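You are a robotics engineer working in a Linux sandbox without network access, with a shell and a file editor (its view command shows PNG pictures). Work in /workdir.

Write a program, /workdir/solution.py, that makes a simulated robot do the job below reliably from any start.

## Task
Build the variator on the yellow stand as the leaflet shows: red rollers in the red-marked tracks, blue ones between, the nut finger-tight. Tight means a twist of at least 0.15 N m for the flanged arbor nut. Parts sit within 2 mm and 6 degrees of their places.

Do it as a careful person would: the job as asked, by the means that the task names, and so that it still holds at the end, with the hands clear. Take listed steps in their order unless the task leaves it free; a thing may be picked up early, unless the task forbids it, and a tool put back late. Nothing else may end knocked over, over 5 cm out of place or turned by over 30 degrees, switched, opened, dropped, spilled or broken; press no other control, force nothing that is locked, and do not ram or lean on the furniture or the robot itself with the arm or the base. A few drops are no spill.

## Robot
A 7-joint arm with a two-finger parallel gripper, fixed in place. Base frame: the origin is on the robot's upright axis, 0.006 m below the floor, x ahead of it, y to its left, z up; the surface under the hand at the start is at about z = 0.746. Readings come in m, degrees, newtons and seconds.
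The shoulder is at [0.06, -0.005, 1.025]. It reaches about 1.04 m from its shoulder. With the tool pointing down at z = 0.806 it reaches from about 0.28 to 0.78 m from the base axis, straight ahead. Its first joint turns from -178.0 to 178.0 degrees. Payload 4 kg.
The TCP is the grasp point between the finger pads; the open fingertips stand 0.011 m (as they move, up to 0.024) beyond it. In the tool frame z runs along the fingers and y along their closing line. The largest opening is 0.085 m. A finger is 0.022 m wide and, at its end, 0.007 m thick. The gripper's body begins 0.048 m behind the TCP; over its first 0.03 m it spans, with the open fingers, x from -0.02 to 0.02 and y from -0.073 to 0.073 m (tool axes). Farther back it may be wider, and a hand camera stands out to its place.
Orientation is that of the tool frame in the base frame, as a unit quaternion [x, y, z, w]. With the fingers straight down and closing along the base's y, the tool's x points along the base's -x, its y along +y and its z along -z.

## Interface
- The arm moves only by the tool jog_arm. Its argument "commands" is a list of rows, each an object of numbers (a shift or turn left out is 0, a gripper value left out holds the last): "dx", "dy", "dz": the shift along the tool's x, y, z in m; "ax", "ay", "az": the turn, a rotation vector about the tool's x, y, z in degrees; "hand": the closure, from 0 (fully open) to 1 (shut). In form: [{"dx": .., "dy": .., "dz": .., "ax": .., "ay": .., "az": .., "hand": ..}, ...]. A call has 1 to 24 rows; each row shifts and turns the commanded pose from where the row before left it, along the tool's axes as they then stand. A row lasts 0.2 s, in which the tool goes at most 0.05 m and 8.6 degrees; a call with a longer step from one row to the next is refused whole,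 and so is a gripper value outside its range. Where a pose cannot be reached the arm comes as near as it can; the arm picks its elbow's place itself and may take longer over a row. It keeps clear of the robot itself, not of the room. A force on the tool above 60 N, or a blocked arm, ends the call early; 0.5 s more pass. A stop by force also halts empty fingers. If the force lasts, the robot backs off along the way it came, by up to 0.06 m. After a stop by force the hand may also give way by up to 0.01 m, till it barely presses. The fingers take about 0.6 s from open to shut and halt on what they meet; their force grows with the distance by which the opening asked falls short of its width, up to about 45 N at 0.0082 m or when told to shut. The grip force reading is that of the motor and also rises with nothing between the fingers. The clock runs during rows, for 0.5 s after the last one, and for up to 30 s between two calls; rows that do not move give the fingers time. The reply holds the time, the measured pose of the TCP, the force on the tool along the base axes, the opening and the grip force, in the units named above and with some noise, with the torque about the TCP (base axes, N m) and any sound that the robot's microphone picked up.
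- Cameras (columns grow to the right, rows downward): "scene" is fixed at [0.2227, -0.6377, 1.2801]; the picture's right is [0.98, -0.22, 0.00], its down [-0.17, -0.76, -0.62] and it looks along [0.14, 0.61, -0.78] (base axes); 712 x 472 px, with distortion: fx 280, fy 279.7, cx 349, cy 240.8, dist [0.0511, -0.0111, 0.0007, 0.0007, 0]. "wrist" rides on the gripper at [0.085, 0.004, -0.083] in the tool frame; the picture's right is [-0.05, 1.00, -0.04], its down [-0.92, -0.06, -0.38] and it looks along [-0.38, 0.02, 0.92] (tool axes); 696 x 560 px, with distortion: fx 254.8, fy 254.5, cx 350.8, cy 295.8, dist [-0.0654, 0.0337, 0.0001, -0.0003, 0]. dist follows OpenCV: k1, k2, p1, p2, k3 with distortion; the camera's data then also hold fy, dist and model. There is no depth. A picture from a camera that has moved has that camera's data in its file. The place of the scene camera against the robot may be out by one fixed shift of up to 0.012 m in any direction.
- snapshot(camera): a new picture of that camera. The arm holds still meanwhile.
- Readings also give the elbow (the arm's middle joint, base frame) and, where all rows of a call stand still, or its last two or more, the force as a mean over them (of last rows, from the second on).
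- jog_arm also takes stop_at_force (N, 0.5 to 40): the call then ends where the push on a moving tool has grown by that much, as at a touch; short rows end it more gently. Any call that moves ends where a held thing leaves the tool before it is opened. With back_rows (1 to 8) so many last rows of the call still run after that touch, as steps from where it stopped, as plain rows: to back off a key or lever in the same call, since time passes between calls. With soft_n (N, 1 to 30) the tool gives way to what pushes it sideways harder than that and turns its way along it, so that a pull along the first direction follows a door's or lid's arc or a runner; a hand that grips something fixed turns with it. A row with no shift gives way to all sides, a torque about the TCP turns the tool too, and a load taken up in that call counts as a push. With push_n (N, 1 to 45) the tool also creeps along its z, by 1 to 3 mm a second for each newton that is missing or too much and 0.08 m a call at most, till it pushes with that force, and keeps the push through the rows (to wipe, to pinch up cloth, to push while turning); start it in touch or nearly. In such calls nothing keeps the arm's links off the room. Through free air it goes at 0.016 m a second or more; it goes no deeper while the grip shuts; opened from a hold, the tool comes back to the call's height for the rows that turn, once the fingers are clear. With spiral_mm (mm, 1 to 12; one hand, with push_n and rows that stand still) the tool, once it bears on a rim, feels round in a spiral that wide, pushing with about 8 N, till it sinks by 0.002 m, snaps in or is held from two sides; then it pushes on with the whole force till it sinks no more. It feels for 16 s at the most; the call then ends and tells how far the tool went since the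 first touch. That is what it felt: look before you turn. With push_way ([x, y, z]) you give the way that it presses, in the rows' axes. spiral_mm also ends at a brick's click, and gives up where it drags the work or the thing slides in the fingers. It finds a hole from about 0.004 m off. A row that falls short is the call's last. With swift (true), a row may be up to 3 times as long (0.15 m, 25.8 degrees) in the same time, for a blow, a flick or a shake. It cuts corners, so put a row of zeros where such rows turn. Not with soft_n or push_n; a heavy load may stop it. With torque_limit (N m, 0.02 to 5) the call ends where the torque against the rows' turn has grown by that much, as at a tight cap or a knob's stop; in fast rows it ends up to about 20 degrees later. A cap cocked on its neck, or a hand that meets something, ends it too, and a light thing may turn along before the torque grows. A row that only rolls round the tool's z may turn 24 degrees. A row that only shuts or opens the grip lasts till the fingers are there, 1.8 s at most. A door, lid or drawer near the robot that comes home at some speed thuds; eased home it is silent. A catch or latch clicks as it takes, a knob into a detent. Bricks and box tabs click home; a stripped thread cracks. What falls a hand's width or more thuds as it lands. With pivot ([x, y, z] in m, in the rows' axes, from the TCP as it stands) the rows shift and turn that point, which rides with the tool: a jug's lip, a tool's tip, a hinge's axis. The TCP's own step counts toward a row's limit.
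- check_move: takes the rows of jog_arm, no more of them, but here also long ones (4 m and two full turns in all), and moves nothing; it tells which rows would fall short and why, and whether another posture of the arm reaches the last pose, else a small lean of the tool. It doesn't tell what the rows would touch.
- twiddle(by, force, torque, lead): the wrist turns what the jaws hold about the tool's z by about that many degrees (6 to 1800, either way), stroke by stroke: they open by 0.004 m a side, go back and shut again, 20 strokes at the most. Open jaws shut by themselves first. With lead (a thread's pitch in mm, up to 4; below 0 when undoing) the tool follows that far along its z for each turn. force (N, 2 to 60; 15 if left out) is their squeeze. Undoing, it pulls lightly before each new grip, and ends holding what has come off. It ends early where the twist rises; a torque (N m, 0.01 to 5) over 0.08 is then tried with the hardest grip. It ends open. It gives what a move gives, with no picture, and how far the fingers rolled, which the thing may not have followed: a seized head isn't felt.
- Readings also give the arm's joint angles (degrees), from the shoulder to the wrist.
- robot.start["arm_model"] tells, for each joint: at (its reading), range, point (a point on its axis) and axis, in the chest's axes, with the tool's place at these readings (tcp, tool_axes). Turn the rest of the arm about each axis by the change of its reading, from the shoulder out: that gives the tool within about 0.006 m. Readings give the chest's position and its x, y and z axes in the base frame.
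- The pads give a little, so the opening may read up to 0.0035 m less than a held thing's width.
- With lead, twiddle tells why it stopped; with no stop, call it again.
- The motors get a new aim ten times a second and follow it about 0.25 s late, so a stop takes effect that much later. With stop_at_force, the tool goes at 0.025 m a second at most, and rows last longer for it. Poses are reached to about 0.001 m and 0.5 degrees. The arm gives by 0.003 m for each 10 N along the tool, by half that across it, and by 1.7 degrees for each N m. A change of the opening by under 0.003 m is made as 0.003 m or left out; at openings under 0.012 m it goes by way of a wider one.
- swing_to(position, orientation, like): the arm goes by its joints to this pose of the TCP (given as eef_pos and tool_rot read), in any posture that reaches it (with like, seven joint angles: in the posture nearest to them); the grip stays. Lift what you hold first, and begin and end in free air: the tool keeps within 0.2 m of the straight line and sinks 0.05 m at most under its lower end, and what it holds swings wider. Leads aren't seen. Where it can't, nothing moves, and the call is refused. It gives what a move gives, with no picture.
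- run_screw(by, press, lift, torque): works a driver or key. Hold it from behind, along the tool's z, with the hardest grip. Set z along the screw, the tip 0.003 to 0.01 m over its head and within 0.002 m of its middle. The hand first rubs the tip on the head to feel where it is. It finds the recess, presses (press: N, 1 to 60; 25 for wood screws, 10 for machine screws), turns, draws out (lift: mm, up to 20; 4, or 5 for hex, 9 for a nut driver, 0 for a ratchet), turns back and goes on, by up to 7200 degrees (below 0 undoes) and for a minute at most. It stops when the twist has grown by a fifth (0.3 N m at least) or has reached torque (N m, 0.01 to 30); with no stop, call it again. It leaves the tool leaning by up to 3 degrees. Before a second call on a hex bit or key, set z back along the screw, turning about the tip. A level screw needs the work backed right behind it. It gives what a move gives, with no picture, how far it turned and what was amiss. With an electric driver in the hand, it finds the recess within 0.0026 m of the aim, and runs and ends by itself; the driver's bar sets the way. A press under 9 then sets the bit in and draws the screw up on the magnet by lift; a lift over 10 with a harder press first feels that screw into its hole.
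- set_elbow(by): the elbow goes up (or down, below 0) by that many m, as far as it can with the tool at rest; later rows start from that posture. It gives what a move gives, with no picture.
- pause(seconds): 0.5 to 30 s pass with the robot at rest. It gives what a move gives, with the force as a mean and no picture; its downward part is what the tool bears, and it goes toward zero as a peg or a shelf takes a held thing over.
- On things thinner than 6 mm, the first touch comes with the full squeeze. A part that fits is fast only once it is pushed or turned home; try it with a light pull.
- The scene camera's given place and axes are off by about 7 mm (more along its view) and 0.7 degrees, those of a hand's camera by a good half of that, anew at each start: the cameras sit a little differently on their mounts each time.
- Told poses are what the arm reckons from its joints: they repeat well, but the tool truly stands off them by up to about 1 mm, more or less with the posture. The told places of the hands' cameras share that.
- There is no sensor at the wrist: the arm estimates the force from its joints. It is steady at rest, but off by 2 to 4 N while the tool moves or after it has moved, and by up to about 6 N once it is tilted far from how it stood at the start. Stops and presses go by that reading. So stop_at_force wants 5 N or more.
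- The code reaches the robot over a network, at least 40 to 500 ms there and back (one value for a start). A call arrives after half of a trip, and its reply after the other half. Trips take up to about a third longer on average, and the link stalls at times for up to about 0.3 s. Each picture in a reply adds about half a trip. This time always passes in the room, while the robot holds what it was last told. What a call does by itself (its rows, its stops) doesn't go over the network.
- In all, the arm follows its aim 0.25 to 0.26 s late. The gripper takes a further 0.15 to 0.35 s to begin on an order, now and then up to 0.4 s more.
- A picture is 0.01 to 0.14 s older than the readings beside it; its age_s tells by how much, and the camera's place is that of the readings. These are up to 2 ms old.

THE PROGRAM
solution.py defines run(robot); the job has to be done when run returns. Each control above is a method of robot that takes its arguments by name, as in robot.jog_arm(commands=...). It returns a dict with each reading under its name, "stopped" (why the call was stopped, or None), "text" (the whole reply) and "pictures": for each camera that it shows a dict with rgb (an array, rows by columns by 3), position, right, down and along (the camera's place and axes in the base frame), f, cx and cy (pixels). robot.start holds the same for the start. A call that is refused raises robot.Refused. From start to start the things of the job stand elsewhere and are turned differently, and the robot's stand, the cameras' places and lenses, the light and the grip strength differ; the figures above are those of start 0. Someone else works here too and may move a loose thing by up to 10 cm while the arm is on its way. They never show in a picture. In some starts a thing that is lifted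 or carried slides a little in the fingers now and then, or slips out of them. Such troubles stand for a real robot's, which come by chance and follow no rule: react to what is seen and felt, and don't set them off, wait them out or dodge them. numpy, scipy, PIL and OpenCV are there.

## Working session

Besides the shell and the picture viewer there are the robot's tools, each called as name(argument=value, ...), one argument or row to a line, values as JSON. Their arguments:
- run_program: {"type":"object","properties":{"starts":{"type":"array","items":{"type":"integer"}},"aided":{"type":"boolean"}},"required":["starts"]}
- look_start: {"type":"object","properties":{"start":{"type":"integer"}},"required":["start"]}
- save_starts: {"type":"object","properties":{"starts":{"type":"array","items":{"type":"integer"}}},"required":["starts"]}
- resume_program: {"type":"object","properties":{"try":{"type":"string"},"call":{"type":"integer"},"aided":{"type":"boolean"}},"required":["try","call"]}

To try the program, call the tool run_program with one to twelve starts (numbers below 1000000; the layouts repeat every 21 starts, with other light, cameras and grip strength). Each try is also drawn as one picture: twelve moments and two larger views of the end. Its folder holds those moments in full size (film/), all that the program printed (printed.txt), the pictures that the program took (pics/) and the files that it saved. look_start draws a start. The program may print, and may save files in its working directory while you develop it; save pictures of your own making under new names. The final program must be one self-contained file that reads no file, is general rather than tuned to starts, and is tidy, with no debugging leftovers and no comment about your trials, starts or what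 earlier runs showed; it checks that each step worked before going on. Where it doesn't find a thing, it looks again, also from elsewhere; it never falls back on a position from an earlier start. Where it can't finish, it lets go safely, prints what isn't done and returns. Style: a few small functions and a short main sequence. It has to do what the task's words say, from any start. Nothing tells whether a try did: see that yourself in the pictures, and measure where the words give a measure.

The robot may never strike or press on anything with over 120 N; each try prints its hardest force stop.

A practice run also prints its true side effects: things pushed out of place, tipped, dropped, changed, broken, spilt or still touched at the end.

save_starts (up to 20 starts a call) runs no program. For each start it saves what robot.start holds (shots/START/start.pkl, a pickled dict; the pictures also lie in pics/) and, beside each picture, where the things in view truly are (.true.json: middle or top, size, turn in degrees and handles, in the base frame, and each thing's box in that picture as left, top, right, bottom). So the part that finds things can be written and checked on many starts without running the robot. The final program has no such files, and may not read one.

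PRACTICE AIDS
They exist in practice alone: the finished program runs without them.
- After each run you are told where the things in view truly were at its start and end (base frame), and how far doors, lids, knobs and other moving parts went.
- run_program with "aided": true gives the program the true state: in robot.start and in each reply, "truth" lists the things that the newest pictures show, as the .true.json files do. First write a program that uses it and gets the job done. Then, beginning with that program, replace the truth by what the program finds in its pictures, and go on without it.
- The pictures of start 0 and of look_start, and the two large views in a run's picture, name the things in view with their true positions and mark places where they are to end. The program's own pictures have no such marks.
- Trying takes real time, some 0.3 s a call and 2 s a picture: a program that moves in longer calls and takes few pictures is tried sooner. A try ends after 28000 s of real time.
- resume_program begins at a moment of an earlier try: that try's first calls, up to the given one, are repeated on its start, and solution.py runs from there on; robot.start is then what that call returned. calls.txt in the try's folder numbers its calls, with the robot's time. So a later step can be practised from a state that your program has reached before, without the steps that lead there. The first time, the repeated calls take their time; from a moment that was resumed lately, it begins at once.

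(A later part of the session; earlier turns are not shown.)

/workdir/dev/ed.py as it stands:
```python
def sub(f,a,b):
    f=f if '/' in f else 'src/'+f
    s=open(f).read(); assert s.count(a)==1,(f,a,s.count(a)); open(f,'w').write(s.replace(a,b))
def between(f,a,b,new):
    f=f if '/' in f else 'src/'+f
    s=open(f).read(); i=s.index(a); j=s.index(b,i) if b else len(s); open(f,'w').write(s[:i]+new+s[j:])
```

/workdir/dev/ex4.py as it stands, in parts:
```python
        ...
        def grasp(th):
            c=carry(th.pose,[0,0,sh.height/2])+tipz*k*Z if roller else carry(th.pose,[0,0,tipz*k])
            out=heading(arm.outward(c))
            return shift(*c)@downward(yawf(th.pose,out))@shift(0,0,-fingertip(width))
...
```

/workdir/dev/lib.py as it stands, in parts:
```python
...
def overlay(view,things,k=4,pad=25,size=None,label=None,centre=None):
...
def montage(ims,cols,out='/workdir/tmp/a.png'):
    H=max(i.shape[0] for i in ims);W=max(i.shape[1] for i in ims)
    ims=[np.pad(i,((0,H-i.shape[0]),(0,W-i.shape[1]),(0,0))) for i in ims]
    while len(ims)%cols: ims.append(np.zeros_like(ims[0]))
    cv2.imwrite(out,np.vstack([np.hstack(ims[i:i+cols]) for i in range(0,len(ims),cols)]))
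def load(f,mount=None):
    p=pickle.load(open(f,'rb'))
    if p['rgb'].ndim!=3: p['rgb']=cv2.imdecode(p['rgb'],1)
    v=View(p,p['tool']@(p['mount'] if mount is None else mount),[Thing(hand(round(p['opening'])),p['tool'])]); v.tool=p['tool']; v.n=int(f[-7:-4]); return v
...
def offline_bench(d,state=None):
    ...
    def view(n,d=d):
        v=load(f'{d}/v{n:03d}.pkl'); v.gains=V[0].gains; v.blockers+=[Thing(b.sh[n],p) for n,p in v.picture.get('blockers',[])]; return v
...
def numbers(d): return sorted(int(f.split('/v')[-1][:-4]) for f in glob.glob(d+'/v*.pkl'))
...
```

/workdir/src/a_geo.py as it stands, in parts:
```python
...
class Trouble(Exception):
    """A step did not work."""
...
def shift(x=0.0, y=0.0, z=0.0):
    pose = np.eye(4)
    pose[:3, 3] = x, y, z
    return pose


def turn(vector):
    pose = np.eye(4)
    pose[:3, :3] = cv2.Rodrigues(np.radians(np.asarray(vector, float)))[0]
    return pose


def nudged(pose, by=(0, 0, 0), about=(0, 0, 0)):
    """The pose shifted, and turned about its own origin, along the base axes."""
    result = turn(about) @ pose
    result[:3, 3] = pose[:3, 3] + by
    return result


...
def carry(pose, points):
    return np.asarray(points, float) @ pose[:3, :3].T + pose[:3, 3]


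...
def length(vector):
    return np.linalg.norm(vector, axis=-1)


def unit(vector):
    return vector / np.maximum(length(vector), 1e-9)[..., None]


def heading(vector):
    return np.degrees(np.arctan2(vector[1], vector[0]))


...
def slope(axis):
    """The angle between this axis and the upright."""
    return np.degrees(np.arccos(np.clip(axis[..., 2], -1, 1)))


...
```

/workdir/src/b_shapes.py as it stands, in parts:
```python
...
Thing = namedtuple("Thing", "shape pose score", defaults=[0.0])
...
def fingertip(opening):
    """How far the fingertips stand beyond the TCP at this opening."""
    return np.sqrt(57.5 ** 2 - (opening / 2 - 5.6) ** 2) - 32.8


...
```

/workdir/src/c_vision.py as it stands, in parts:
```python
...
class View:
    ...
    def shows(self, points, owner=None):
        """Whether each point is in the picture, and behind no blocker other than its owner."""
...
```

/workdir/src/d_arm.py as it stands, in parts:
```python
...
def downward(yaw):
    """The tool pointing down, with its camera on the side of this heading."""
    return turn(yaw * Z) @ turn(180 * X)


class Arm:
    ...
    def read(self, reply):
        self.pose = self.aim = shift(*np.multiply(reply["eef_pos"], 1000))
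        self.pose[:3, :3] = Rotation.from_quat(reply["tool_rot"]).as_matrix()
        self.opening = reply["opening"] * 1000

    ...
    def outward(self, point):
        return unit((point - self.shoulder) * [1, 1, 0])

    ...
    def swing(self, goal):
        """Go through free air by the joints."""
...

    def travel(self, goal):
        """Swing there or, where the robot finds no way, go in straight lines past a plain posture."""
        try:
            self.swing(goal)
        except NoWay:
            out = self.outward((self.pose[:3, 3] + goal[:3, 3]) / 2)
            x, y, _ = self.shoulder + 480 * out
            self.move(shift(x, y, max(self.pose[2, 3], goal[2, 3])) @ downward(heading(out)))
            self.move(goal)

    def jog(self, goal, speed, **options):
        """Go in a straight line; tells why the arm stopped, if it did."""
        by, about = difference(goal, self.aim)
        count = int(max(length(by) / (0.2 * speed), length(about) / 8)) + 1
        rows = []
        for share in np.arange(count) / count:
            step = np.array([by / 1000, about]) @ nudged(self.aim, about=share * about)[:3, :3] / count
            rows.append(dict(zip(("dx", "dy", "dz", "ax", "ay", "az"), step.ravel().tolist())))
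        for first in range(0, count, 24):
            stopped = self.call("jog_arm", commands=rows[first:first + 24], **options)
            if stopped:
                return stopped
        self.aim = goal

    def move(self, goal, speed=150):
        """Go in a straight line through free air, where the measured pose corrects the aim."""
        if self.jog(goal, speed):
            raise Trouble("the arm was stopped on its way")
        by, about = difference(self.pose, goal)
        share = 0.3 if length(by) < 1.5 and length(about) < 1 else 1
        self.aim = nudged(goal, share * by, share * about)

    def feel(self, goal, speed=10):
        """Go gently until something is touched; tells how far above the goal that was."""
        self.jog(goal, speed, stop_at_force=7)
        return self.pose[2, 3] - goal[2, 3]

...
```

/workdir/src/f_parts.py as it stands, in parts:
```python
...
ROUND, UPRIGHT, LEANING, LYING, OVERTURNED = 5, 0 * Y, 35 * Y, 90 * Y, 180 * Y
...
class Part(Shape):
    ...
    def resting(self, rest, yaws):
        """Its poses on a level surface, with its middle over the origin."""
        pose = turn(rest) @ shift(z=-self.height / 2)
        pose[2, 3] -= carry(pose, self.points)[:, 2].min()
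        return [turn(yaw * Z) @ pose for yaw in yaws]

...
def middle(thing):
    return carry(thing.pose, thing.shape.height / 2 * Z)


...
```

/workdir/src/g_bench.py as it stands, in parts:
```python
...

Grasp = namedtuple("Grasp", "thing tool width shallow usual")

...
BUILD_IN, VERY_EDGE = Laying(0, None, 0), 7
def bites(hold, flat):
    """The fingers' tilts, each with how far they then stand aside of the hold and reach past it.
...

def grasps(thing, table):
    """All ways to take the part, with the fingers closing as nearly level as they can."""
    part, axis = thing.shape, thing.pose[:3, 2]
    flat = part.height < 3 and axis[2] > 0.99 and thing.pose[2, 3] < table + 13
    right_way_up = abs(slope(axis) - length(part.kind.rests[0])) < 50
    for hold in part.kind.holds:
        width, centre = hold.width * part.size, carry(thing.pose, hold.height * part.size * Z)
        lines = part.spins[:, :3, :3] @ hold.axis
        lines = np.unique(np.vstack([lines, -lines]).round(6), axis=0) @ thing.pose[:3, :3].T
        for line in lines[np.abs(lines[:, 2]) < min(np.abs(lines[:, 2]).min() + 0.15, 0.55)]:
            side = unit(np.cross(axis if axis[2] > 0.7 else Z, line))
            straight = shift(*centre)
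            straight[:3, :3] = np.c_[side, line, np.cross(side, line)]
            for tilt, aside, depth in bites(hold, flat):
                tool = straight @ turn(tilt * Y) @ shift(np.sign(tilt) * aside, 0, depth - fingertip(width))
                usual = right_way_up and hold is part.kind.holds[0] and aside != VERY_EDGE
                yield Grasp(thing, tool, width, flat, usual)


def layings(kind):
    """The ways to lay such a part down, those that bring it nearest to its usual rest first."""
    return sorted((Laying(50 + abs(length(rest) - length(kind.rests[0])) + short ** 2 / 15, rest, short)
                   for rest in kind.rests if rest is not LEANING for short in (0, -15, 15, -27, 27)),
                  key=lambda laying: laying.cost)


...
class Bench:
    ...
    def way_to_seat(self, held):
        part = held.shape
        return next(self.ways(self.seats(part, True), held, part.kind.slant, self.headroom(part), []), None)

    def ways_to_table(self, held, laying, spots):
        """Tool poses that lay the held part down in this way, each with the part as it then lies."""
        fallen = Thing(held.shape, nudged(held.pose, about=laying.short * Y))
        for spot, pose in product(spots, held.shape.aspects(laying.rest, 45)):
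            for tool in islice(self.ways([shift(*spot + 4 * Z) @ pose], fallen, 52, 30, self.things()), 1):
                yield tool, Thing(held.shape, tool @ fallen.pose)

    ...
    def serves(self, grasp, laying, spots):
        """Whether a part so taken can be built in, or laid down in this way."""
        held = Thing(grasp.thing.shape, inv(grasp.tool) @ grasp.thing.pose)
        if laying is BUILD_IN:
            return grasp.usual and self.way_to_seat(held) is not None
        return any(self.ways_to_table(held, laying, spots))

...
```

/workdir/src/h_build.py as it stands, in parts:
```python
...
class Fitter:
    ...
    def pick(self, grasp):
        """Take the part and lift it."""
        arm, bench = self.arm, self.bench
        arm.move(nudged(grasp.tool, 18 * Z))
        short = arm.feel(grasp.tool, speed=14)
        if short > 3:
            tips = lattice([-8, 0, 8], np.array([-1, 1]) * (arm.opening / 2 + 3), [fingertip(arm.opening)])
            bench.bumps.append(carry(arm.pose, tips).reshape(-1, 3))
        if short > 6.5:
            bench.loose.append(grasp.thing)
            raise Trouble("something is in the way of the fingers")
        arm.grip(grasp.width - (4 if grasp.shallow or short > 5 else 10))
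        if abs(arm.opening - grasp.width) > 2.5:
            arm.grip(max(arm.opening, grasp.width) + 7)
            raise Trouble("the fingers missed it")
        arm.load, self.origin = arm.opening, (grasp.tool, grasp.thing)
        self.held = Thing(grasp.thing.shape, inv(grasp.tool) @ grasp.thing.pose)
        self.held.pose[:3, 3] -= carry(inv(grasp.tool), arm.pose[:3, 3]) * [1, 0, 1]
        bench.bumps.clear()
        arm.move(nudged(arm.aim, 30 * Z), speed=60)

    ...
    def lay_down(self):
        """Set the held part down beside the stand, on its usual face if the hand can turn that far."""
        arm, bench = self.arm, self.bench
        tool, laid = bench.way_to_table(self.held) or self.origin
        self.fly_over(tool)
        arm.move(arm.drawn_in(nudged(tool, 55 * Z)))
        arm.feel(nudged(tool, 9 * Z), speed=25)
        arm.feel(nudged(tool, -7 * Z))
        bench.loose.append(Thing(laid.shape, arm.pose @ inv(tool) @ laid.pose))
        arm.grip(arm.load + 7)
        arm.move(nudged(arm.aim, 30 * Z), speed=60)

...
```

```bash
cd /workdir && cat > tmp/e.py <<'E'
exec(open('/workdir/dev/ed.py').read())
between('d_arm.py','    def travel(self','    def jog(self','''    def travel(self, goal):
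        """Swing there or, where the robot finds no way, go past a plain posture, if need be in straight lines."""
        with suppress(NoWay):
            return self.swing(goal)
        out = self.outward((self.pose[:3, 3] + goal[:3, 3]) / 2)
        x, y, _ = self.shoulder + 480 * out
        for stop in (shift(x, y, max(self.pose[2, 3], goal[2, 3])) @ downward(heading(out)), goal):
            try:
                self.swing(stop)
            except NoWay:
                self.move(stop)

''')
sub('g_bench.py','Grasp = namedtuple("Grasp", "thing tool width shallow usual")','''# A way to take a thing; held is that thing with its pose in the tool frame.
Grasp = namedtuple("Grasp", "thing tool held width shallow usual")''')
between('g_bench.py','def grasps(thing','def layings','''def grasps(thing, table):
    """All ways to take the part, with the fingers closing nearly level; a lying tube by either end."""
    part, axis, poses = thing.shape, thing.pose[:3, 2], [thing.pose]
    flat = part.height < 3 and axis[2] > 0.99 and thing.pose[2, 3] < table + 13
    right_way_up = abs(slope(axis) - length(part.kind.rests[0])) < 50
    if len(part.kind.prisms) == 1 and not right_way_up:
        poses.append(thing.pose @ shift(z=part.height) @ turn(180 * X))
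    for hold, pose in product(part.kind.holds, poses):
        width, centre = hold.width * part.size, carry(pose, hold.height * part.size * Z)
        lines = part.spins[:, :3, :3] @ hold.axis
        lines = np.unique(np.vstack([lines, -lines]).round(6), axis=0) @ pose[:3, :3].T
        for line in lines[np.abs(lines[:, 2]) < min(np.abs(lines[:, 2]).min() + 0.15, 0.55)]:
            side = unit(np.cross(axis if axis[2] > 0.7 else Z, line))
            straight = shift(*centre)
            straight[:3, :3] = np.c_[side, line, np.cross(side, line)]
            for tilt, aside, depth in bites(hold, flat):
                tool = straight @ turn(tilt * Y) @ shift(np.sign(tilt) * aside, 0, depth - fingertip(width))
                usual = right_way_up and hold is part.kind.holds[0] and aside != VERY_EDGE
                yield Grasp(thing, tool, Thing(part, inv(tool) @ pose), width, flat, usual)


''')
sub('g_bench.py','''        held = Thing(grasp.thing.shape, inv(grasp.tool) @ grasp.thing.pose)
        if laying is BUILD_IN:
            return grasp.usual and self.way_to_seat(held) is not None
        return any(self.ways_to_table(held, laying, spots))''','''        if laying is BUILD_IN:
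            return grasp.usual and self.way_to_seat(grasp.held) is not None
        return any(self.ways_to_table(grasp.held, laying, spots))''')
sub('h_build.py','''        arm.load, self.origin = arm.opening, (grasp.tool, grasp.thing)
        self.held = Thing(grasp.thing.shape, inv(grasp.tool) @ grasp.thing.pose)
''','''        arm.load, self.held, self.origin = arm.opening, grasp.held, (grasp.tool, grasp.thing)
''')
sub('h_build.py','''        arm.feel(nudged(tool, -7 * Z))
        bench.loose.append(Thing(laid.shape, arm.pose @ inv(tool) @ laid.pose))
''','''        if arm.feel(nudged(tool, -7 * Z)) > 25:
            raise Trouble("it does not come down to the table")
        bench.loose.append(laid)
''')
E
python3 tmp/e.py; python3 dev/mk.py; cat dev/sum.py
```

```text
import sys,glob,re
import numpy as np
def vec(s): return np.array([float(x) for x in s.replace(',',' ').split()])
for a in sys.argv[1:]:
  for d in sorted(glob.glob(f'/workdir/runs/{a}*' if 'start' not in a else f'/workdir/runs/{a}'),key=lambda d:int(d.split('start')[1])):
    print('==',d.split('/')[-1]); part=''; shown=''; spin=''
    for l in open(d+'/log.txt'):
        l=re.sub(' +',' ',l.rstrip()) if not re.match(r'\[\d+\]     ',l) else None
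        if l is None: continue
        w=l.split(); k=w[1] if len(w)>1 else ''; V=[vec(x) for x in re.findall(r'\[([-\d., ]+)\]',l)][1:]; odd=True
        if k=='ATTEMPT': part=' '.join(w[2:]); continue
        if k=='cal': l=f'k {w[-2]}'; print('  ',l,'stand',round(np.hypot(V[1][0]-60,V[1][1]))); continue
        if k=='look_for' and part=='': odd='MISSING' in l or min(map(float,re.findall(r' (\d\.\d\d) ',l)))<.62
        if k=='grasp':
            t=re.search(r'truth\[([^\]]+)\]',l); tilt=abs(int(re.search(r'tilt (-?\d+)',l)[1])); sc=float(re.search(r' (\d\.\d\d) ',l)[1])
            odd=(t is not None and (2<np.abs(vec(t[1])).max() or tilt>12 or sc<.85)) or int(w[-1][:-1])>5
        if k=='register':
            odd=np.abs(V[0]).max()>1
        if k=='face':
            spin=w[-1]; odd=np.abs(V[0]).max()>1.5 or abs(V[1][2])>2.5 or ('err' in w and abs(float(w[-3]))>1.3)
        if k=='hold': odd=np.abs(V[0]).max()>1.2 or np.abs(V[1]).max()>3 or (len(V)>2 and np.abs(V[2]).max()>2)
        if k=='insert': odd=len(V[0])>2 or V[0][-1]>1.5
        if k=='confirm': odd=len(V)>1 and np.abs(V[1]).max()>(4.5 if 'roller' in part else 2)
        if k=='TEXT': odd='fingers rolled' not in l or ('stopped' in l and 'rose to the torque' not in l); l=l.replace('; the commanded pose is now the measured one','')
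        if k=='NO' and w[2]=='pick' and last=='NO': odd=False
        if k=='TROUBLE' and 'slipped' in l: odd=False
        if k=='END': l+=' spin '+spin+' | '+open(d+'/printed.txt').read().strip()[:70] if glob.glob(d+'/printed.txt') else ''
        last=k
        if odd:
            print('  ',(part+': ' if part!=shown else '')+l[:170]); shown=part
```

run_program(
  starts=[96,97,98,99,100],
  aided=true,
)

```text
start 96: the program ran to its end; ended at 1310 s after 628 calls; force stops 0; side effects: none; picture: runs/033_start96/film.png
truly, at the start (base frame, m): finned drive face middle [0.738, -0.315, 0.764], turned 116.0 degrees; brass shim middle [0.251, -0.525, 0.759], turned -140.0 degrees; long sliding boss middle [0.554, -0.347, 0.769], turned 47.0 degrees; movable drive face middle [0.633, -0.402, 0.769], turned -64.0 degrees; red weight roller middle [0.353, -0.673, 0.758], turned 143.0 degrees; blue weight roller middle [0.184, -0.663, 0.758], turned 84.0 degrees; red weight roller middle [0.191, -0.618, 0.758], turned 113.0 degrees; blue weight roller middle [0.316, -0.681, 0.758], turned -120.0 degrees; red weight roller middle [0.269, -0.564, 0.758], turned -77.0 degrees; blue weight roller middle [0.234, -0.671, 0.758], turned 119.0 degrees; notched ramp plate middle [0.645, -0.214, 0.765], turned 87.0 degrees; slide guide middle [0.33, -0.588, 0.756], turned 62.0 degrees; slide guide middle [0.267, -0.657, 0.756], turned 23.0 degrees; slide guide middle [0.304, -0.729, 0.756], turned 150.0 degrees; short spacer collar middle [0.167, -0.572, 0.755], turned -159.0 degrees; arbor washer middle [0.145, -0.614, 0.759], turned 45.0 degrees
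truly, at the end (base frame, m): finned drive face middle [0.452, -0.548, 0.778], turned 88.0 degrees; movable drive face middle [0.452, -0.548, 0.813], turned -21.0 degrees; notched ramp plate middle [0.452, -0.548, 0.828], turned 99.0 degrees; slide guide middle [0.445, -0.503, 0.827], turned 99.0 degrees; slide guide middle [0.417, -0.576, 0.827], turned -141.0 degrees; slide guide middle [0.494, -0.564, 0.827], turned -21.0 degrees; short spacer collar middle [0.452, -0.548, 0.841], turned -131.0 degrees; arbor washer middle [0.452, -0.548, 0.848], turned 68.0 degrees; flanged arbor nut middle [0.452, -0.548, 0.855], turned 49.0 degrees; variator arbor middle [0.452, -0.548, 0.8], turned -140.0 degrees; pulley board middle [0.642, -0.306, 0.755], turned -140.0 degrees; variator leaflet middle [0.579, -0.781, 0.873], turned -130.0 degrees; roller board middle [0.249, -0.641, 0.751], turned -140.0 degrees
The variator is built and its nut is tight.

start 97: the program ran to its end; ended at 1169 s after 651 calls; force stops 0; side effects: none; picture: runs/033_start97/film.png
truly, at the start (base frame, m): finned drive face middle [0.694, -0.225, 0.762], turned 75.0 degrees; brass shim middle [0.236, -0.536, 0.758], turned 55.0 degrees; long sliding boss middle [0.504, -0.221, 0.767], turned -153.0 degrees; movable drive face middle [0.616, -0.324, 0.767], turned 41.0 degrees; red weight roller middle [0.335, -0.65, 0.757], turned -151.0 degrees; blue weight roller middle [0.307, -0.601, 0.757], turned -95.0 degrees; blue weight roller middle [0.279, -0.623, 0.757], turned 46.0 degrees; notched ramp plate middle [0.591, -0.15, 0.764], turned 24.0 degrees; slide guide middle [0.179, -0.507, 0.747], turned -137.0 degrees; slide guide middle [0.277, -0.507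, 0.747], turned 2.0 degrees; slide guide middle [0.398, -0.609, 0.747], turned 35.0 degrees; short spacer collar middle [0.23, -0.626, 0.755], turned -112.0 degrees; arbor washer middle [0.148, -0.628, 0.758], turned 63.0 degrees; roller board middle [0.246, -0.643, 0.751], turned -134.0 degrees
truly, at the end (base frame, m): finned drive face middle [0.455, -0.493, 0.775], turned 46.0 degrees; movable drive face middle [0.454, -0.493, 0.808], turned -26.0 degrees; notched ramp plate middle [0.455, -0.493, 0.822], turned -27.0 degrees; slide guide middle [0.492, -0.511, 0.822], turned -27.0 degrees; slide guide middle [0.419, -0.516, 0.822], turned -147.0 degrees; slide guide middle [0.452, -0.451, 0.822], turned 93.0 degrees; short spacer collar middle [0.455, -0.492, 0.834], turned -84.0 degrees; arbor washer middle [0.455, -0.493, 0.84], turned 92.0 degrees; flanged arbor nut middle [0.455, -0.492, 0.847], turned 158.0 degrees; variator arbor middle [0.455, -0.492, 0.797], turned -139.0 degrees; pulley board middle [0.606, -0.235, 0.754], turned -128.0 degrees; variator leaflet middle [0.669, -0.599, 0.873], turned -129.0 degrees; roller board middle [0.246, -0.643, 0.751], turned -134.0 degrees
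The variator is built and its nut is tight.

start 98: the program ran to its end; ended at 1194 s after 515 calls; force stops 0; side effects: none; picture: runs/033_start98/film.png
truly, at the start (base frame, m): finned drive face middle [0.675, -0.373, 0.752], turned 159.0 degrees; brass shim middle [0.121, -0.519, 0.75], turned 42.0 degrees; long sliding boss middle [0.463, -0.216, 0.759], turned -129.0 degrees; movable drive face middle [0.474, -0.369, 0.759], turned 82.0 degrees; red weight roller middle [0.243, -0.608, 0.749], turned 50.0 degrees; blue weight roller middle [0.154, -0.704, 0.749], turned 120.0 degrees; red weight roller middle [0.174, -0.653, 0.749], turned -70.0 degrees; blue weight roller middle [0.157, -0.587, 0.749], turned 89.0 degrees; red weight roller middle [0.194, -0.607, 0.749], turned 58.0 degrees; blue weight roller middle [0.233, -0.662, 0.749], turned -151.0 degrees; notched ramp plate middle [0.553, -0.209, 0.756], turned -120.0 degrees; slide guide middle [0.144, -0.621, 0.747], turned 178.0 degrees; slide guide middle [0.246, -0.57, 0.739], turned 0.0 degrees; slide guide middle [0.126, -0.48, 0.747], turned -28.0 degrees; short spacer collar middle [0.086, -0.631, 0.746], turned 152.0 degrees; arbor washer middle [0.031, -0.614, 0.75], turned -127.0 degrees
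truly, at the end (base frame, m): finned drive face middle [0.373, -0.517, 0.767], turned 132.0 degrees; movable drive face middle [0.373, -0.518, 0.801], turned 102.0 degrees; notched ramp plate middle [0.373, -0.517, 0.815], turned -138.0 degrees; slide guide middle [0.364, -0.476, 0.815], turned 102.0 degrees; slide guide middle [0.341, -0.546, 0.815], turned -138.0 degrees; slide guide middle [0.413, -0.531, 0.815], turned -18.0 degrees; short spacer collar middle [0.373, -0.517, 0.827], turned 177.0 degrees; arbor washer middle [0.373, -0.518, 0.834], turned -97.0 degrees; flanged arbor nut middle [0.373, -0.517, 0.841], turned 148.0 degrees; variator arbor middle [0.373, -0.517, 0.789], turned -129.0 degrees; roller board middle [0.132, -0.628, 0.742], turned -133.0 degrees; variator leaflet middle [0.529, -0.674, 0.865], turned -137.0 degrees; pulley board middle [0.517, -0.289, 0.746], turned -163.0 degrees
The variator is built and its nut is tight.

start 99: the program ran to its end; ended at 1114 s after 519 calls; force stops 0; side effects: none; picture: runs/033_start99/film.png
truly, at the start (base frame, m): finned drive face middle [0.603, 0.252, 0.766], turned -173.0 degrees; brass shim middle [0.396, -0.287, 0.762], turned -108.0 degrees; long sliding boss middle [0.361, 0.073, 0.771], turned 122.0 degrees; movable drive face middle [0.536, 0.099, 0.771], turned -5.0 degrees; red weight roller middle [0.524, -0.297, 0.761], turned 69.0 degrees; blue weight roller middle [0.571, -0.362, 0.761], turned 146.0 degrees; red weight roller middle [0.549, -0.404, 0.761], turned 154.0 degrees; blue weight roller middle [0.514, -0.346, 0.761], turned -177.0 degrees; red weight roller middle [0.425, -0.435, 0.761], turned -15.0 degrees; blue weight roller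 middle [0.483, -0.404, 0.761], turned 67.0 degrees; notched ramp plate middle [0.416, 0.229, 0.768], turned -90.0 degrees; slide guide middle [0.563, -0.33, 0.759], turned 166.0 degrees; slide guide middle [0.58, -0.457, 0.751], turned 102.0 degrees; slide guide middle [0.439, -0.245, 0.751], turned 157.0 degrees; short spacer collar middle [0.489, -0.465, 0.758], turned -6.0 degrees; arbor washer middle [0.366, -0.412, 0.762], turned -112.0 degrees
truly, at the end (base frame, m): finned drive face middle [0.482, -0.087, 0.779], turned 140.0 degrees; movable drive face middle [0.482, -0.087, 0.812], turned -42.0 degrees; notched ramp plate middle [0.482, -0.087, 0.827], turned -162.0 degrees; slide guide middle [0.491, -0.046, 0.826], turned 78.0 degrees; slide guide middle [0.513, -0.115, 0.826], turned -42.0 degrees; slide guide middle [0.442, -0.1, 0.826], turned -162.0 degrees; arbor washer middle [0.481, -0.087, 0.845], turned -71.0 degrees; flanged arbor nut middle [0.482, -0.087, 0.852], turned 35.0 degrees; variator arbor middle [0.482, -0.087, 0.801], turned -152.0 degrees; pulley board middle [0.477, 0.167, 0.758], turned -94.0 degrees; variator leaflet middle [0.784, -0.166, 0.877], turned -82.0 degrees; roller board middle [0.46, -0.373, 0.754], turned -104.0 degrees
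The variator is built and its nut is tight.

start 100: the program ran to its end; ended at 1541 s after 801 calls; force stops 0; side effects: va roller6 on the floor; picture: runs/033_start100/film.png
truly, at the start (base frame, m): finned drive face middle [0.789, -0.233, 0.762], turned 62.0 degrees; brass shim middle [0.277, -0.416, 0.759], turned -120.0 degrees; long sliding boss middle [0.553, -0.105, 0.768], turned -38.0 degrees; movable drive face middle [0.609, -0.229, 0.768], turned 104.0 degrees; red weight roller middle [0.31, -0.54, 0.758], turned -113.0 degrees; blue weight roller middle [0.385, -0.584, 0.758], turned 144.0 degrees; red weight roller middle [0.269, -0.485, 0.758], turned 72.0 degrees; blue weight roller middle [0.302, -0.503, 0.758], turned -98.0 degrees; red weight roller middle [0.335, -0.578, 0.758], turned 42.0 degrees; blue weight roller middle [0.206, -0.45, 0.758], turned 169.0 degrees; notched ramp plate middle [0.688, -0.069, 0.765], turned 54.0 degrees; slide guide middle [0.325, -0.392, 0.748], turned 31.0 degrees; slide guide middle [0.403, -0.501, 0.757], turned 133.0 degrees; slide guide middle [0.379, -0.462, 0.757], turned -31.0 degrees; short spacer collar middle [0.237, -0.466, 0.756], turned 7.0 degrees; arbor washer middle [0.197, -0.518, 0.759], turned -145.0 degrees
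truly, at the end (base frame, m): finned drive face middle [0.535, -0.404, 0.777], turned 55.0 degrees; brass shim middle [0.493, -0.477, 0.742], turned -96.0 degrees; movable drive face middle [0.536, -0.405, 0.809], turned 101.0 degrees; notched ramp plate middle [0.536, -0.405, 0.824], turned -19.0 degrees; slide guide middle [0.503, -0.433, 0.823], turned -139.0 degrees; slide guide middle [0.528, -0.363, 0.823], turned 101.0 degrees; slide guide middle [0.576, -0.419, 0.823], turned -19.0 degrees; short spacer collar middle [0.535, -0.405, 0.835], turned 33.0 degrees; arbor washer middle [0.535, -0.405, 0.842], turned -112.0 degrees; flanged arbor nut middle [0.535, -0.405, 0.849], turned 76.0 degrees; variator arbor middle [0.535, -0.405, 0.799], turned -132.0 degrees; roller board middle [0.298, -0.523, 0.752], turned -128.0 degrees; variator leaflet middle [0.672, -0.536, 0.874], turned -136.0 degrees; pulley board middle [0.651, -0.149, 0.755], turned -163.0 degrees
SKIPPED shim
SKIPPED blue roller
The variator is built and its nut is tight.
```

```bash
cd /workdir && python3 dev/sum.py 033 | cut -c1-170 | head -170
```

```text
== 033_start96
   k 0.994 stand 673
   slide guide: [372] NOT CONFIRMED [-1.6 0.4 0.4] -0.01 0.05 0.84 truth[ 1.5 -0.5 3.8] t7 FREE 1.04 [ 0. -0.2 2.9] lean[-6.4 1.2] yaw0.6
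   [372] TROUBLE it does not lie in its seat
   [372] SEEK
   [380] look_for slide guide 62s MISSING
   [387] look_for slide guide 64s MISSING
   [403] look_for slide guide 256s MISSING
   [403] NOT CONFIRMED [-1.4 0.8 0.5] 0.15 0.09 0.82 truth[ 1.3 -0.9 3.7] t7 FREE 0.92 [ 0.7 -0.1 3.4] lean[-5.8 -3.5] yaw0.8
   [403] WEAK 0.86 [ 444. -503. 92.] t0
   [466] grasp slide guide 1.04 [ 303.8 -728.7 16.2] r769 t0 truth[ 0.6 0.2 -0.9] t0 | tilt 15 yaw 42 w 15.9 0s
   [470] TROUBLE it cannot be built in as it is held
   [470] LAY_DOWN
   [477] grasp slide guide 0.00 [ 367.1 -463. 11. ] r556 t0 truth[-33. 76.9 -81.5] t0 | tilt 5 yaw 146 w 15.9 0s
   collar: [518] TEXT jog_arm ['stopped in row 4: the held thing left the tool']
   [518] SEEK
   [526] look_for collar 2s 1.02 [ 164. -567. 15.] t0
   [542] register [-0.3 0.4 -1.1]
   nut: [591] TROUBLE it cannot be built in as it is held
   [591] LAY_DOWN
   [598] grasp nut 0.00 [ 420.1 -429.7 10.4] r561 t0 truth[360.6 32.1 -6.9] t0 | tilt -0 yaw -70 w 18.9 0s
   [617] insert [2.3]
   [628] END cpu 585 mem 438 spin -1.1 | The variator is built and its nut is tight.
== 033_start97
   k 0.921 stand 633
   finned face: [52] insert [41.6, 17.3, 18.8, -1.1]
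   boss: [103] TEXT jog_arm ['stopped in row 4: the held thing left the tool']
   [103] SEEK
   [111] look_for boss 2s 1.25 [ 508. -231. 26.] t0
   [124] TEXT swing_to ['heard: thud', 'stopped: the held thing left the tool']
   [124] SEEK
   [131] look_for boss 2s 1.44 [ 458. -387. 18.] t0
   [147] hold [1. 0.1 0. ] [ 0.3 -1.3 0. ] 0.89 truth[-1.9 -0.1 3.3] t0
   [181] insert [3.2, 3.1, 3.3, 3.2, 3.0, 4.3, 3.3, 3.1, 3.2, 3.1, 3.1, 3.3, 2.9, 4.1, 3.5, 3.3]
   [181] TROUBLE it does not go in
   [181] LAY_DOWN
   [188] grasp boss 0.00 [ 395.8 -388.4 22. ] r514 t0 truth[ 118.1 20.5 -116.7] t0 | tilt 0 yaw -1 w 22.1 0s
   red roller: [308] TROUBLE it is not where it was seen
   [308] SEEK
   [316] look_for red roller 3s 1.04 [ 254. -716. 19.] t90
   [327] TROUBLE it cannot be built in as it is held
   [327] LAY_DOWN
   [334] grasp red roller 0.00 [ 372.8 -409.7 12.1] r516 t90 truth[ 301.3 -130.4 -4.6] t3 | tilt 0 yaw -82 w 12.9 0s
   blue roller: [379] face [ 0.3 -0.7 0.3] [ 0. -0. -3.5] 1.06 err 0.5 spin -3.4
   ramp plate: [465] hold [-0.6 -0.1 2.4] [0.2 0. 3.2] 1.12 truth[-0. 1.2 -0.6] t0
   collar: [578] insert [1.6]
   nut: [640] insert [1.9]
   [651] END cpu 195 mem 320 spin -7.2 | The variator is built and its nut is tight.
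== 033_start98
   k 0.939 stand 604
   finned face: [51] insert [5.0, 4.0, -0.5]
   ramp plate: [328] face [ 0.3 -0.4 0.2] [ 0. 0. -3.4] 0.81 err -0.4 spin -6.7
   washer: [475] insert [11.8, 12.5, 12.1, 0.2]
   nut: [502] insert [2.3]
   [515] END cpu 189 mem 321 spin -7.2 | The variator is built and its nut is tight.
== 033_start99
   k 0.93 stand 430
   shim: [75] insert [1.8]
   boss: [91] TROUBLE it is not where it was seen
   [91] SEEK
   [99] look_for boss 2s 1.07 [439. 92. 26.] t0
   red roller: [199] face [ 0.1 -0.3 -0.1] [-0. 0. -3.7] 1.01 err -0.1 spin -3.8
   blue roller: [255] face [-0.3 -0. -0.1] [ 0. 0. -3.1] 1.00 err -0.4 spin -7.5
   nut: [508] insert [1.8]
   [519] END cpu 188 mem 320 spin -9.7 | The variator is built and its nut is tight.
== 033_start100
   k 0.945 stand 625
   [27] look_for blue roller 10s 0.81 [ 303. -504. 17.] t90 MISSING
   [27] WEAK 0.63 [ 207. -451. 17.] t14 0.62 [ 386. -584. 17.] t90
   shim: [106] insert [3.8, 3.7, 3.6, 3.5, 3.8, 3.6, 3.5, 3.5, 3.9, 3.6, 3.6, 4.1, 3.7, 3.5, 3.5, 3.4]
   [106] TROUBLE it does not go in
   [106] LAY_DOWN
   [113] grasp shim 0.00 [ 473.1 -296.6 4.6] r509 t0 truth[149. 54.1 -77.5] t0 | tilt 20 yaw 1 w 30.2 0s
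   [121] grasp shim 1.02 [ 473.6 -299.1 0.9] r510 t0 truth[-0.5 -0.6 -1.8] t0 | tilt 20 yaw 1 w 30.2 0s
   [130] register [ 1.3 -0.2 0.2]
   [132] TEXT jog_arm ['stopped in row 1: the held thing left the tool']
   [133] insert [76.8]
   [133] SEEK
   [134] TEXT jog_arm ['heard: thud']
   [141] look_for shim 1s 1.02 [ 493. -477. 0.] t0
   [148] grasp shim 0.86 [ 493.7 -476.6 -0.7] r644 t0 truth[ 1.8 0.2 -2.6] t0 | tilt 20 yaw -87 w 30.2 0s
   [150] TROUBLE something is in the way of the fingers
   [150] grasp shim 0.86 [ 493.7 -476.6 -0.7] r644 t0 truth[ 1.8 0.1 -2.6] t0 | tilt 20 yaw -92 w 30.2 0s
   [158] grasp shim 0.99 [ 493.1 -477.1 0.9] r644 t0 truth[ 0.5 0.2 -1.4] t0 | tilt 20 yaw -62 w 30.2 0s
   [166] grasp shim 0.88 [ 493.6 -477. -0.3] r645 t0 truth[ 1.3 0.4 -2.4] t0 | tilt 20 yaw -92 w 30.2 0s
   [174] grasp shim 0.99 [ 493.1 -477. 1.2] r644 t0 truth[ 0.4 0.1 -1.1] t0 | tilt 20 yaw -62 w 30.2 0s
   [182] grasp shim 0.88 [ 493.6 -476.8 -0.2] r645 t0 truth[ 1.4 0.3 -2.2] t0 | tilt 20 yaw -92 w 30.2 0s
   [182] TROUBLE it is not clear how it lies
   [182] SEEK
   [190] look_for shim 1s 1.01 [ 494. -477. 0.] t0
   [197] grasp shim 1.02 [ 493. -477. 0.2] r644 t0 truth[ 0.8 0. -2.1] t0 | tilt 20 yaw -82 w 30.2 0s
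   [199] TROUBLE something is in the way of the fingers
   [199] SKIPPED shim
   boss: [207] grasp boss 0.94 [ 552.8 -105.3 26.3] r504 t0 truth[ 0.1 -0.3 -2.1] t0 | tilt -0 yaw -2 w 22.7 0s
   [216] hold [-0.4 0. 0. ] [ 0.3 -0.6 -0. ] 1.24 truth[ 0.6 -0.5 -2.6] t1
   [229] insert [14.7, 14.5, 12.9, 12.1, 13.1, -1.7]
   red roller: [273] grasp red roller 0.86 [ 269.4 -485.3 17.2] r529 t90 truth[-0.1 0.5 -2.2] t0 | tilt 0 yaw -42 w 13.2 0s
   [285] insert [1.6]
   [301] grasp red roller 0.81 [ 310.4 -539.9 17.2] r595 t90 truth[ 0.3 0.3 -2.2] t0 | tilt 0 yaw -48 w 13.2 0s
   blue roller: [357] grasp blue roller 0.90 [ 385.2 -584.4 16.8] r669 t90 truth[-0.4 -0.2 -2.5] t0 | tilt 0 yaw 26 w 13.2 0s
   [385] grasp blue roller 1.02 [ 302.4 -503.6 17.3] r559 t90 truth[-0.5 0.4 -2.1] t0 | tilt 0 yaw -34 w 13.2 0s
   [410] TROUBLE it is not where it was seen
   [410] SEEK
   [418] look_for blue roller 5s MISSING
   [425] look_for blue roller 8s MISSING
   [441] look_for blue roller 11s MISSING
   [441] NOT CONFIRMED [ 0.7 -2. -0.1] -0.00 -0.00 truth[-31.1 -29. 1.6] t15 FREE -0.00 [-5. -4.3 1.8] lean[2. 2.6] yaw-2.2
   [441] SEEK
   [448] look_for blue roller 8s MISSING
   [455] look_for blue roller 7s MISSING
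   [471] look_for blue roller 11s MISSING
   [471] NOT CONFIRMED [ 0.6 -2.3 -0. ] -0.00 -0.00 truth[-31.1 -28.6 1.5] t15 FREE -0.00 [-2.6 1.6 6.2] lean[ -2.9 -17.7] yaw3.4
   [471] SEEK
   [478] look_for blue roller 8s MISSING
   [485] look_for blue roller 7s MISSING
   [501] look_for blue roller 12s MISSING
   [501] NOT CONFIRMED [ 0.4 -2.5 -0.1] -0.00 -0.00 truth[-30.8 -28.4 1.6] t15 FREE -0.00 [-5.7 -0.6 2.3] lean[1.6 3. ] yaw2.0
   [501] SEEK
   [508] look_for blue roller 8s MISSING
   [515] look_for blue roller 7s MISSING
   [531] look_for blue roller 12s MISSING
   [531] NOT CONFIRMED [ 0.6 -2. -0. ] -0.00 -0.00 truth[-31.1 -28.9 1.5] t15 FREE -0.00 [-5.4 -5.9 1.8] lean[2.1 0.5] yaw0.2
   [531] SEEK
   [538] look_for blue roller 8s MISSING
   [545] look_for blue roller 7s MISSING
   [561] look_for blue roller 11s MISSING
   [561] NOT CONFIRMED [ 0.4 -2.8 -0. ] -0.00 -0.00 truth[-30.9 -28.1 1.6] t15 FREE -0.00 [-2.3 3. 5.5] lean[ -5.5 -17.2] yaw1.9
   [561] SEEK
   [568] look_for blue roller 8s MISSING
   [575] look_for blue roller 7s MISSING
   [591] look_for blue roller 12s MISSING
   [591] NOT CONFIRMED [ 0.7 -2.4 -0. ] -0.00 -0.00 truth[-31.2 -28.6 1.6] t15 FREE -0.00 [-6.1 -5.8 2. ] lean[1.8 4.5] yaw0.8
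   [591] SKIPPED blue roller
   ramp plate: [618] confirm [-0.2 0.3 -1. ] 0.83 truth[-0.8 -0.4 2.6] t0
   slide guide: [626] grasp slide guide 1.00 [ 403.1 -500.9 15.3] r607 t0 truth[-0. 0.1 -2.1] t0 | tilt -0 yaw 8 w 15.1 0s
   [654] grasp slide guide 1.05 [ 378.9 -462. 14.7] r561 t0 truth[ 0. -0.1 -2.6] t0 | tilt -0 yaw 25 w 15.1 0s
   [663] face [0.4 0.1 0. ] [-0. -0. -1.1] 0.39 err 1.5 spin -7.1
   [671] insert [7.5, 8.0, 8.5, -1.4]
   collar: [715] grasp collar 1.03 [ 237.7 -466.7 13.8] r499 t0 truth[-0.9 0.4 -2.5] t0 | tilt -0 yaw 1 w 24.6 0s
   nut: [769] grasp nut 0.95 [ 273.2 -612.8 13.8] r649 t0 truth[ 0. 0.3 -2.6] t0 | tilt -0 yaw 16 w 18.0 0s
   [790] insert [3.2, 4.8, 4.9, 4.7, 4.7, -0.3]
   [801] END cpu 367 mem 468 spin -7.6 | SKIPPED shim
SKIPPED blue roller
The variator is built and its nut is 
```

```bash
cd /workdir && cat > tmp/t16.py <<'E'
exec(open('/workdir/dev/lib.py').read())
for d in sys.argv[2:]:
    print(d); last=None
    for n in numbers(d):
        p=pickle.load(open(f'{d}/v{n:03d}.pkl','rb'))
        T=[(tuple((np.array(t['centre'])*1000).round()),t['tilt']) for t in p['truth'] if t['name'].startswith(sys.argv[1]) and t['centre'][0]<.26]
        if T and T!=last: print(n,p['armpose'][:3,3].round(),[(list(map(int,a)),b) for a,b in T]); last=T
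E
python3 tmp/t16.py blue runs/033_start100 runs/032_start79 runs/031_start79; grep -h "cal" runs/033*/log.txt; grep -n thud runs/033_start100/log.txt runs/032_start79/log.txt runs/031_start79/log.txt | cut -c1-100
```

```text
runs/033_start100
3 [ 442. -127. 1093.] [([206, -450, 758], 0)]
137 [ 602. -404.  977.] [([-308, -370, 10], 94)]
runs/032_start79
3 [ 425. -129. 1069.] [([206, -450, 758], 0)]
runs/031_start79
3 [ 425. -129. 1069.] [([206, -450, 758], 0)]
[27] cal [-1.86 -2.71  5.03 -0.29  0.14 -0.38] [ 535.7 -404.9  739.6] lean[0. 0.] yaw-131.5 gains [0.94 0.89 0.95] k 0.945 0.95
[27] cal [-1.31  0.01 -5.76  0.25  0.68  0.24] [ 451.8 -547.7  738.7] lean[0. 0.] yaw-140.3 gains [1.08 1.08 1.12] k 0.994 1.04
[27] cal [-0.06 -0.26  0.86  0.42 -0.1  -0.08] [ 456.3 -493.2  740.3] lean[0. 0.] yaw-139.1 gains [1.02 0.96 1.05] k 0.921 1.04
[27] cal [-3.09 -0.19  4.71 -0.11  0.05  0.43] [ 373.4 -516.3  731.5] lean[0. 0.] yaw-128.9 gains [0.98 0.98 0.98] k 0.939 1.01
[27] cal [-0.56 -0.64  2.81 -0.27 -0.13 -0.34] [481.4 -86.9 743.8] lean[0. 0.] yaw-152.1 gains [0.86 0.8  0.83] k 0.93 1.0
runs/033_start100/log.txt:143:[134] TEXT jog_arm ['heard: thud']
runs/032_start79/log.txt:99:[99] TEXT jog_arm ['heard: thud']
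runs/032_start79/log.txt:124:[125] TEXT jog_arm ['heard: thud']
runs/032_start79/log.txt:330:[319] TEXT jog_arm ['heard: thud']
runs/031_start79/log.txt:262:[257] TEXT jog_arm ['heard: thud, thud']
runs/031_start79/log.txt:561:[547] TEXT jog_arm ['heard: thud']
```

View /workdir/runs/033_start100/film.png

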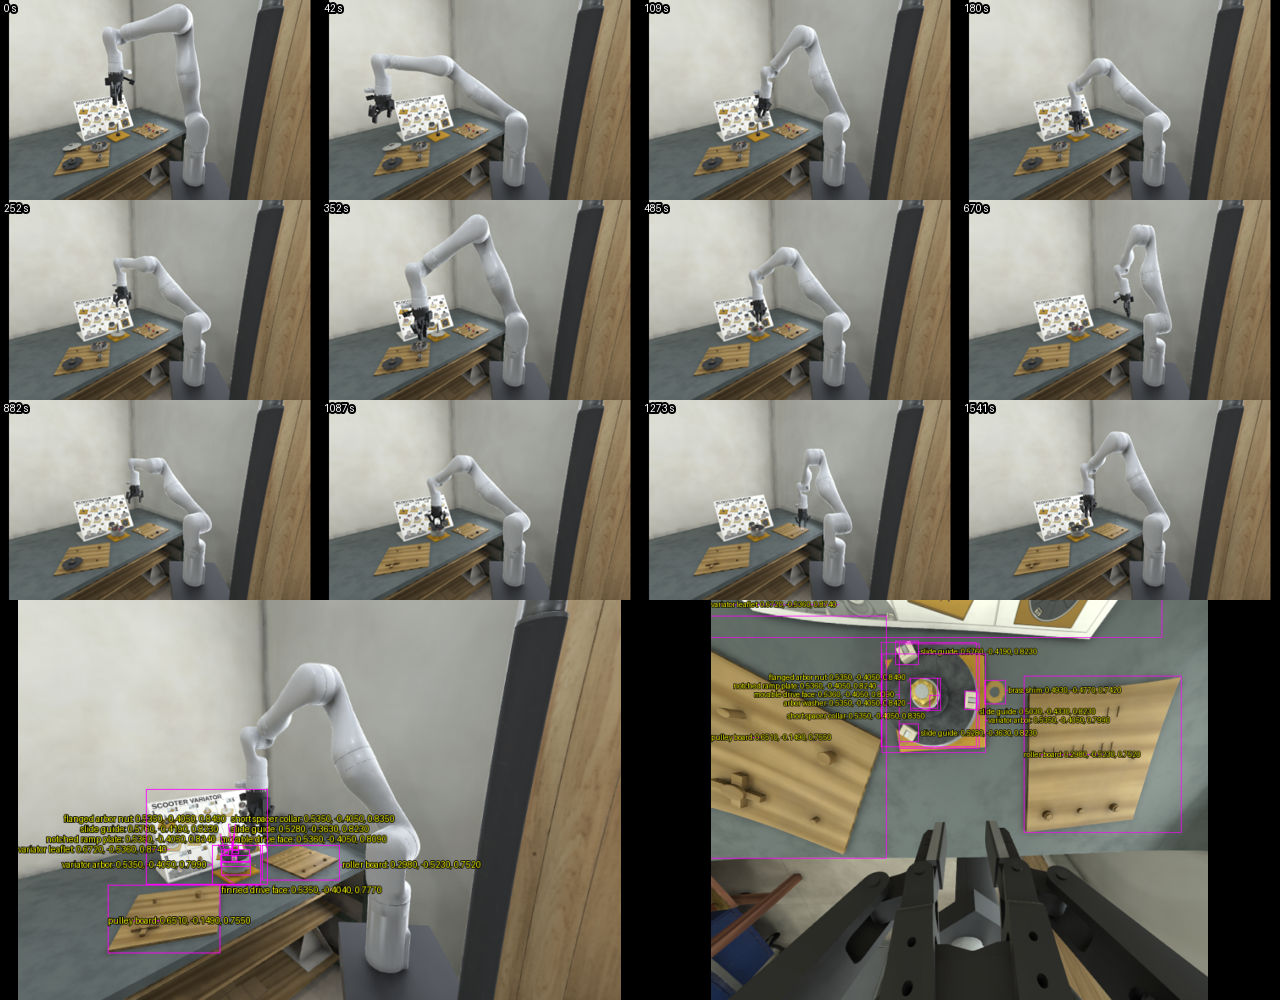

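```bash
cd /workdir && cat > tmp/t17.py <<'E'
exec(open('/workdir/dev/lib.py').read())
d='runs/033_start100'; b=offline_bench(d,27); p=b.sh['blue roller']
t=Thing(p,shift(206,-450,749)@p.resting(LYING,[169])[0]); ims=[]
for n in numbers(d):
    if n>200: break
    v=b.view(n)
    if v.shows(middle(t)[None])[0]: ims.append(overlay(v,t,pad=30,size=200,label=str(n)))
montage(ims[:30],6)
E
python3 tmp/t17.py
```

```text
(no output)
```

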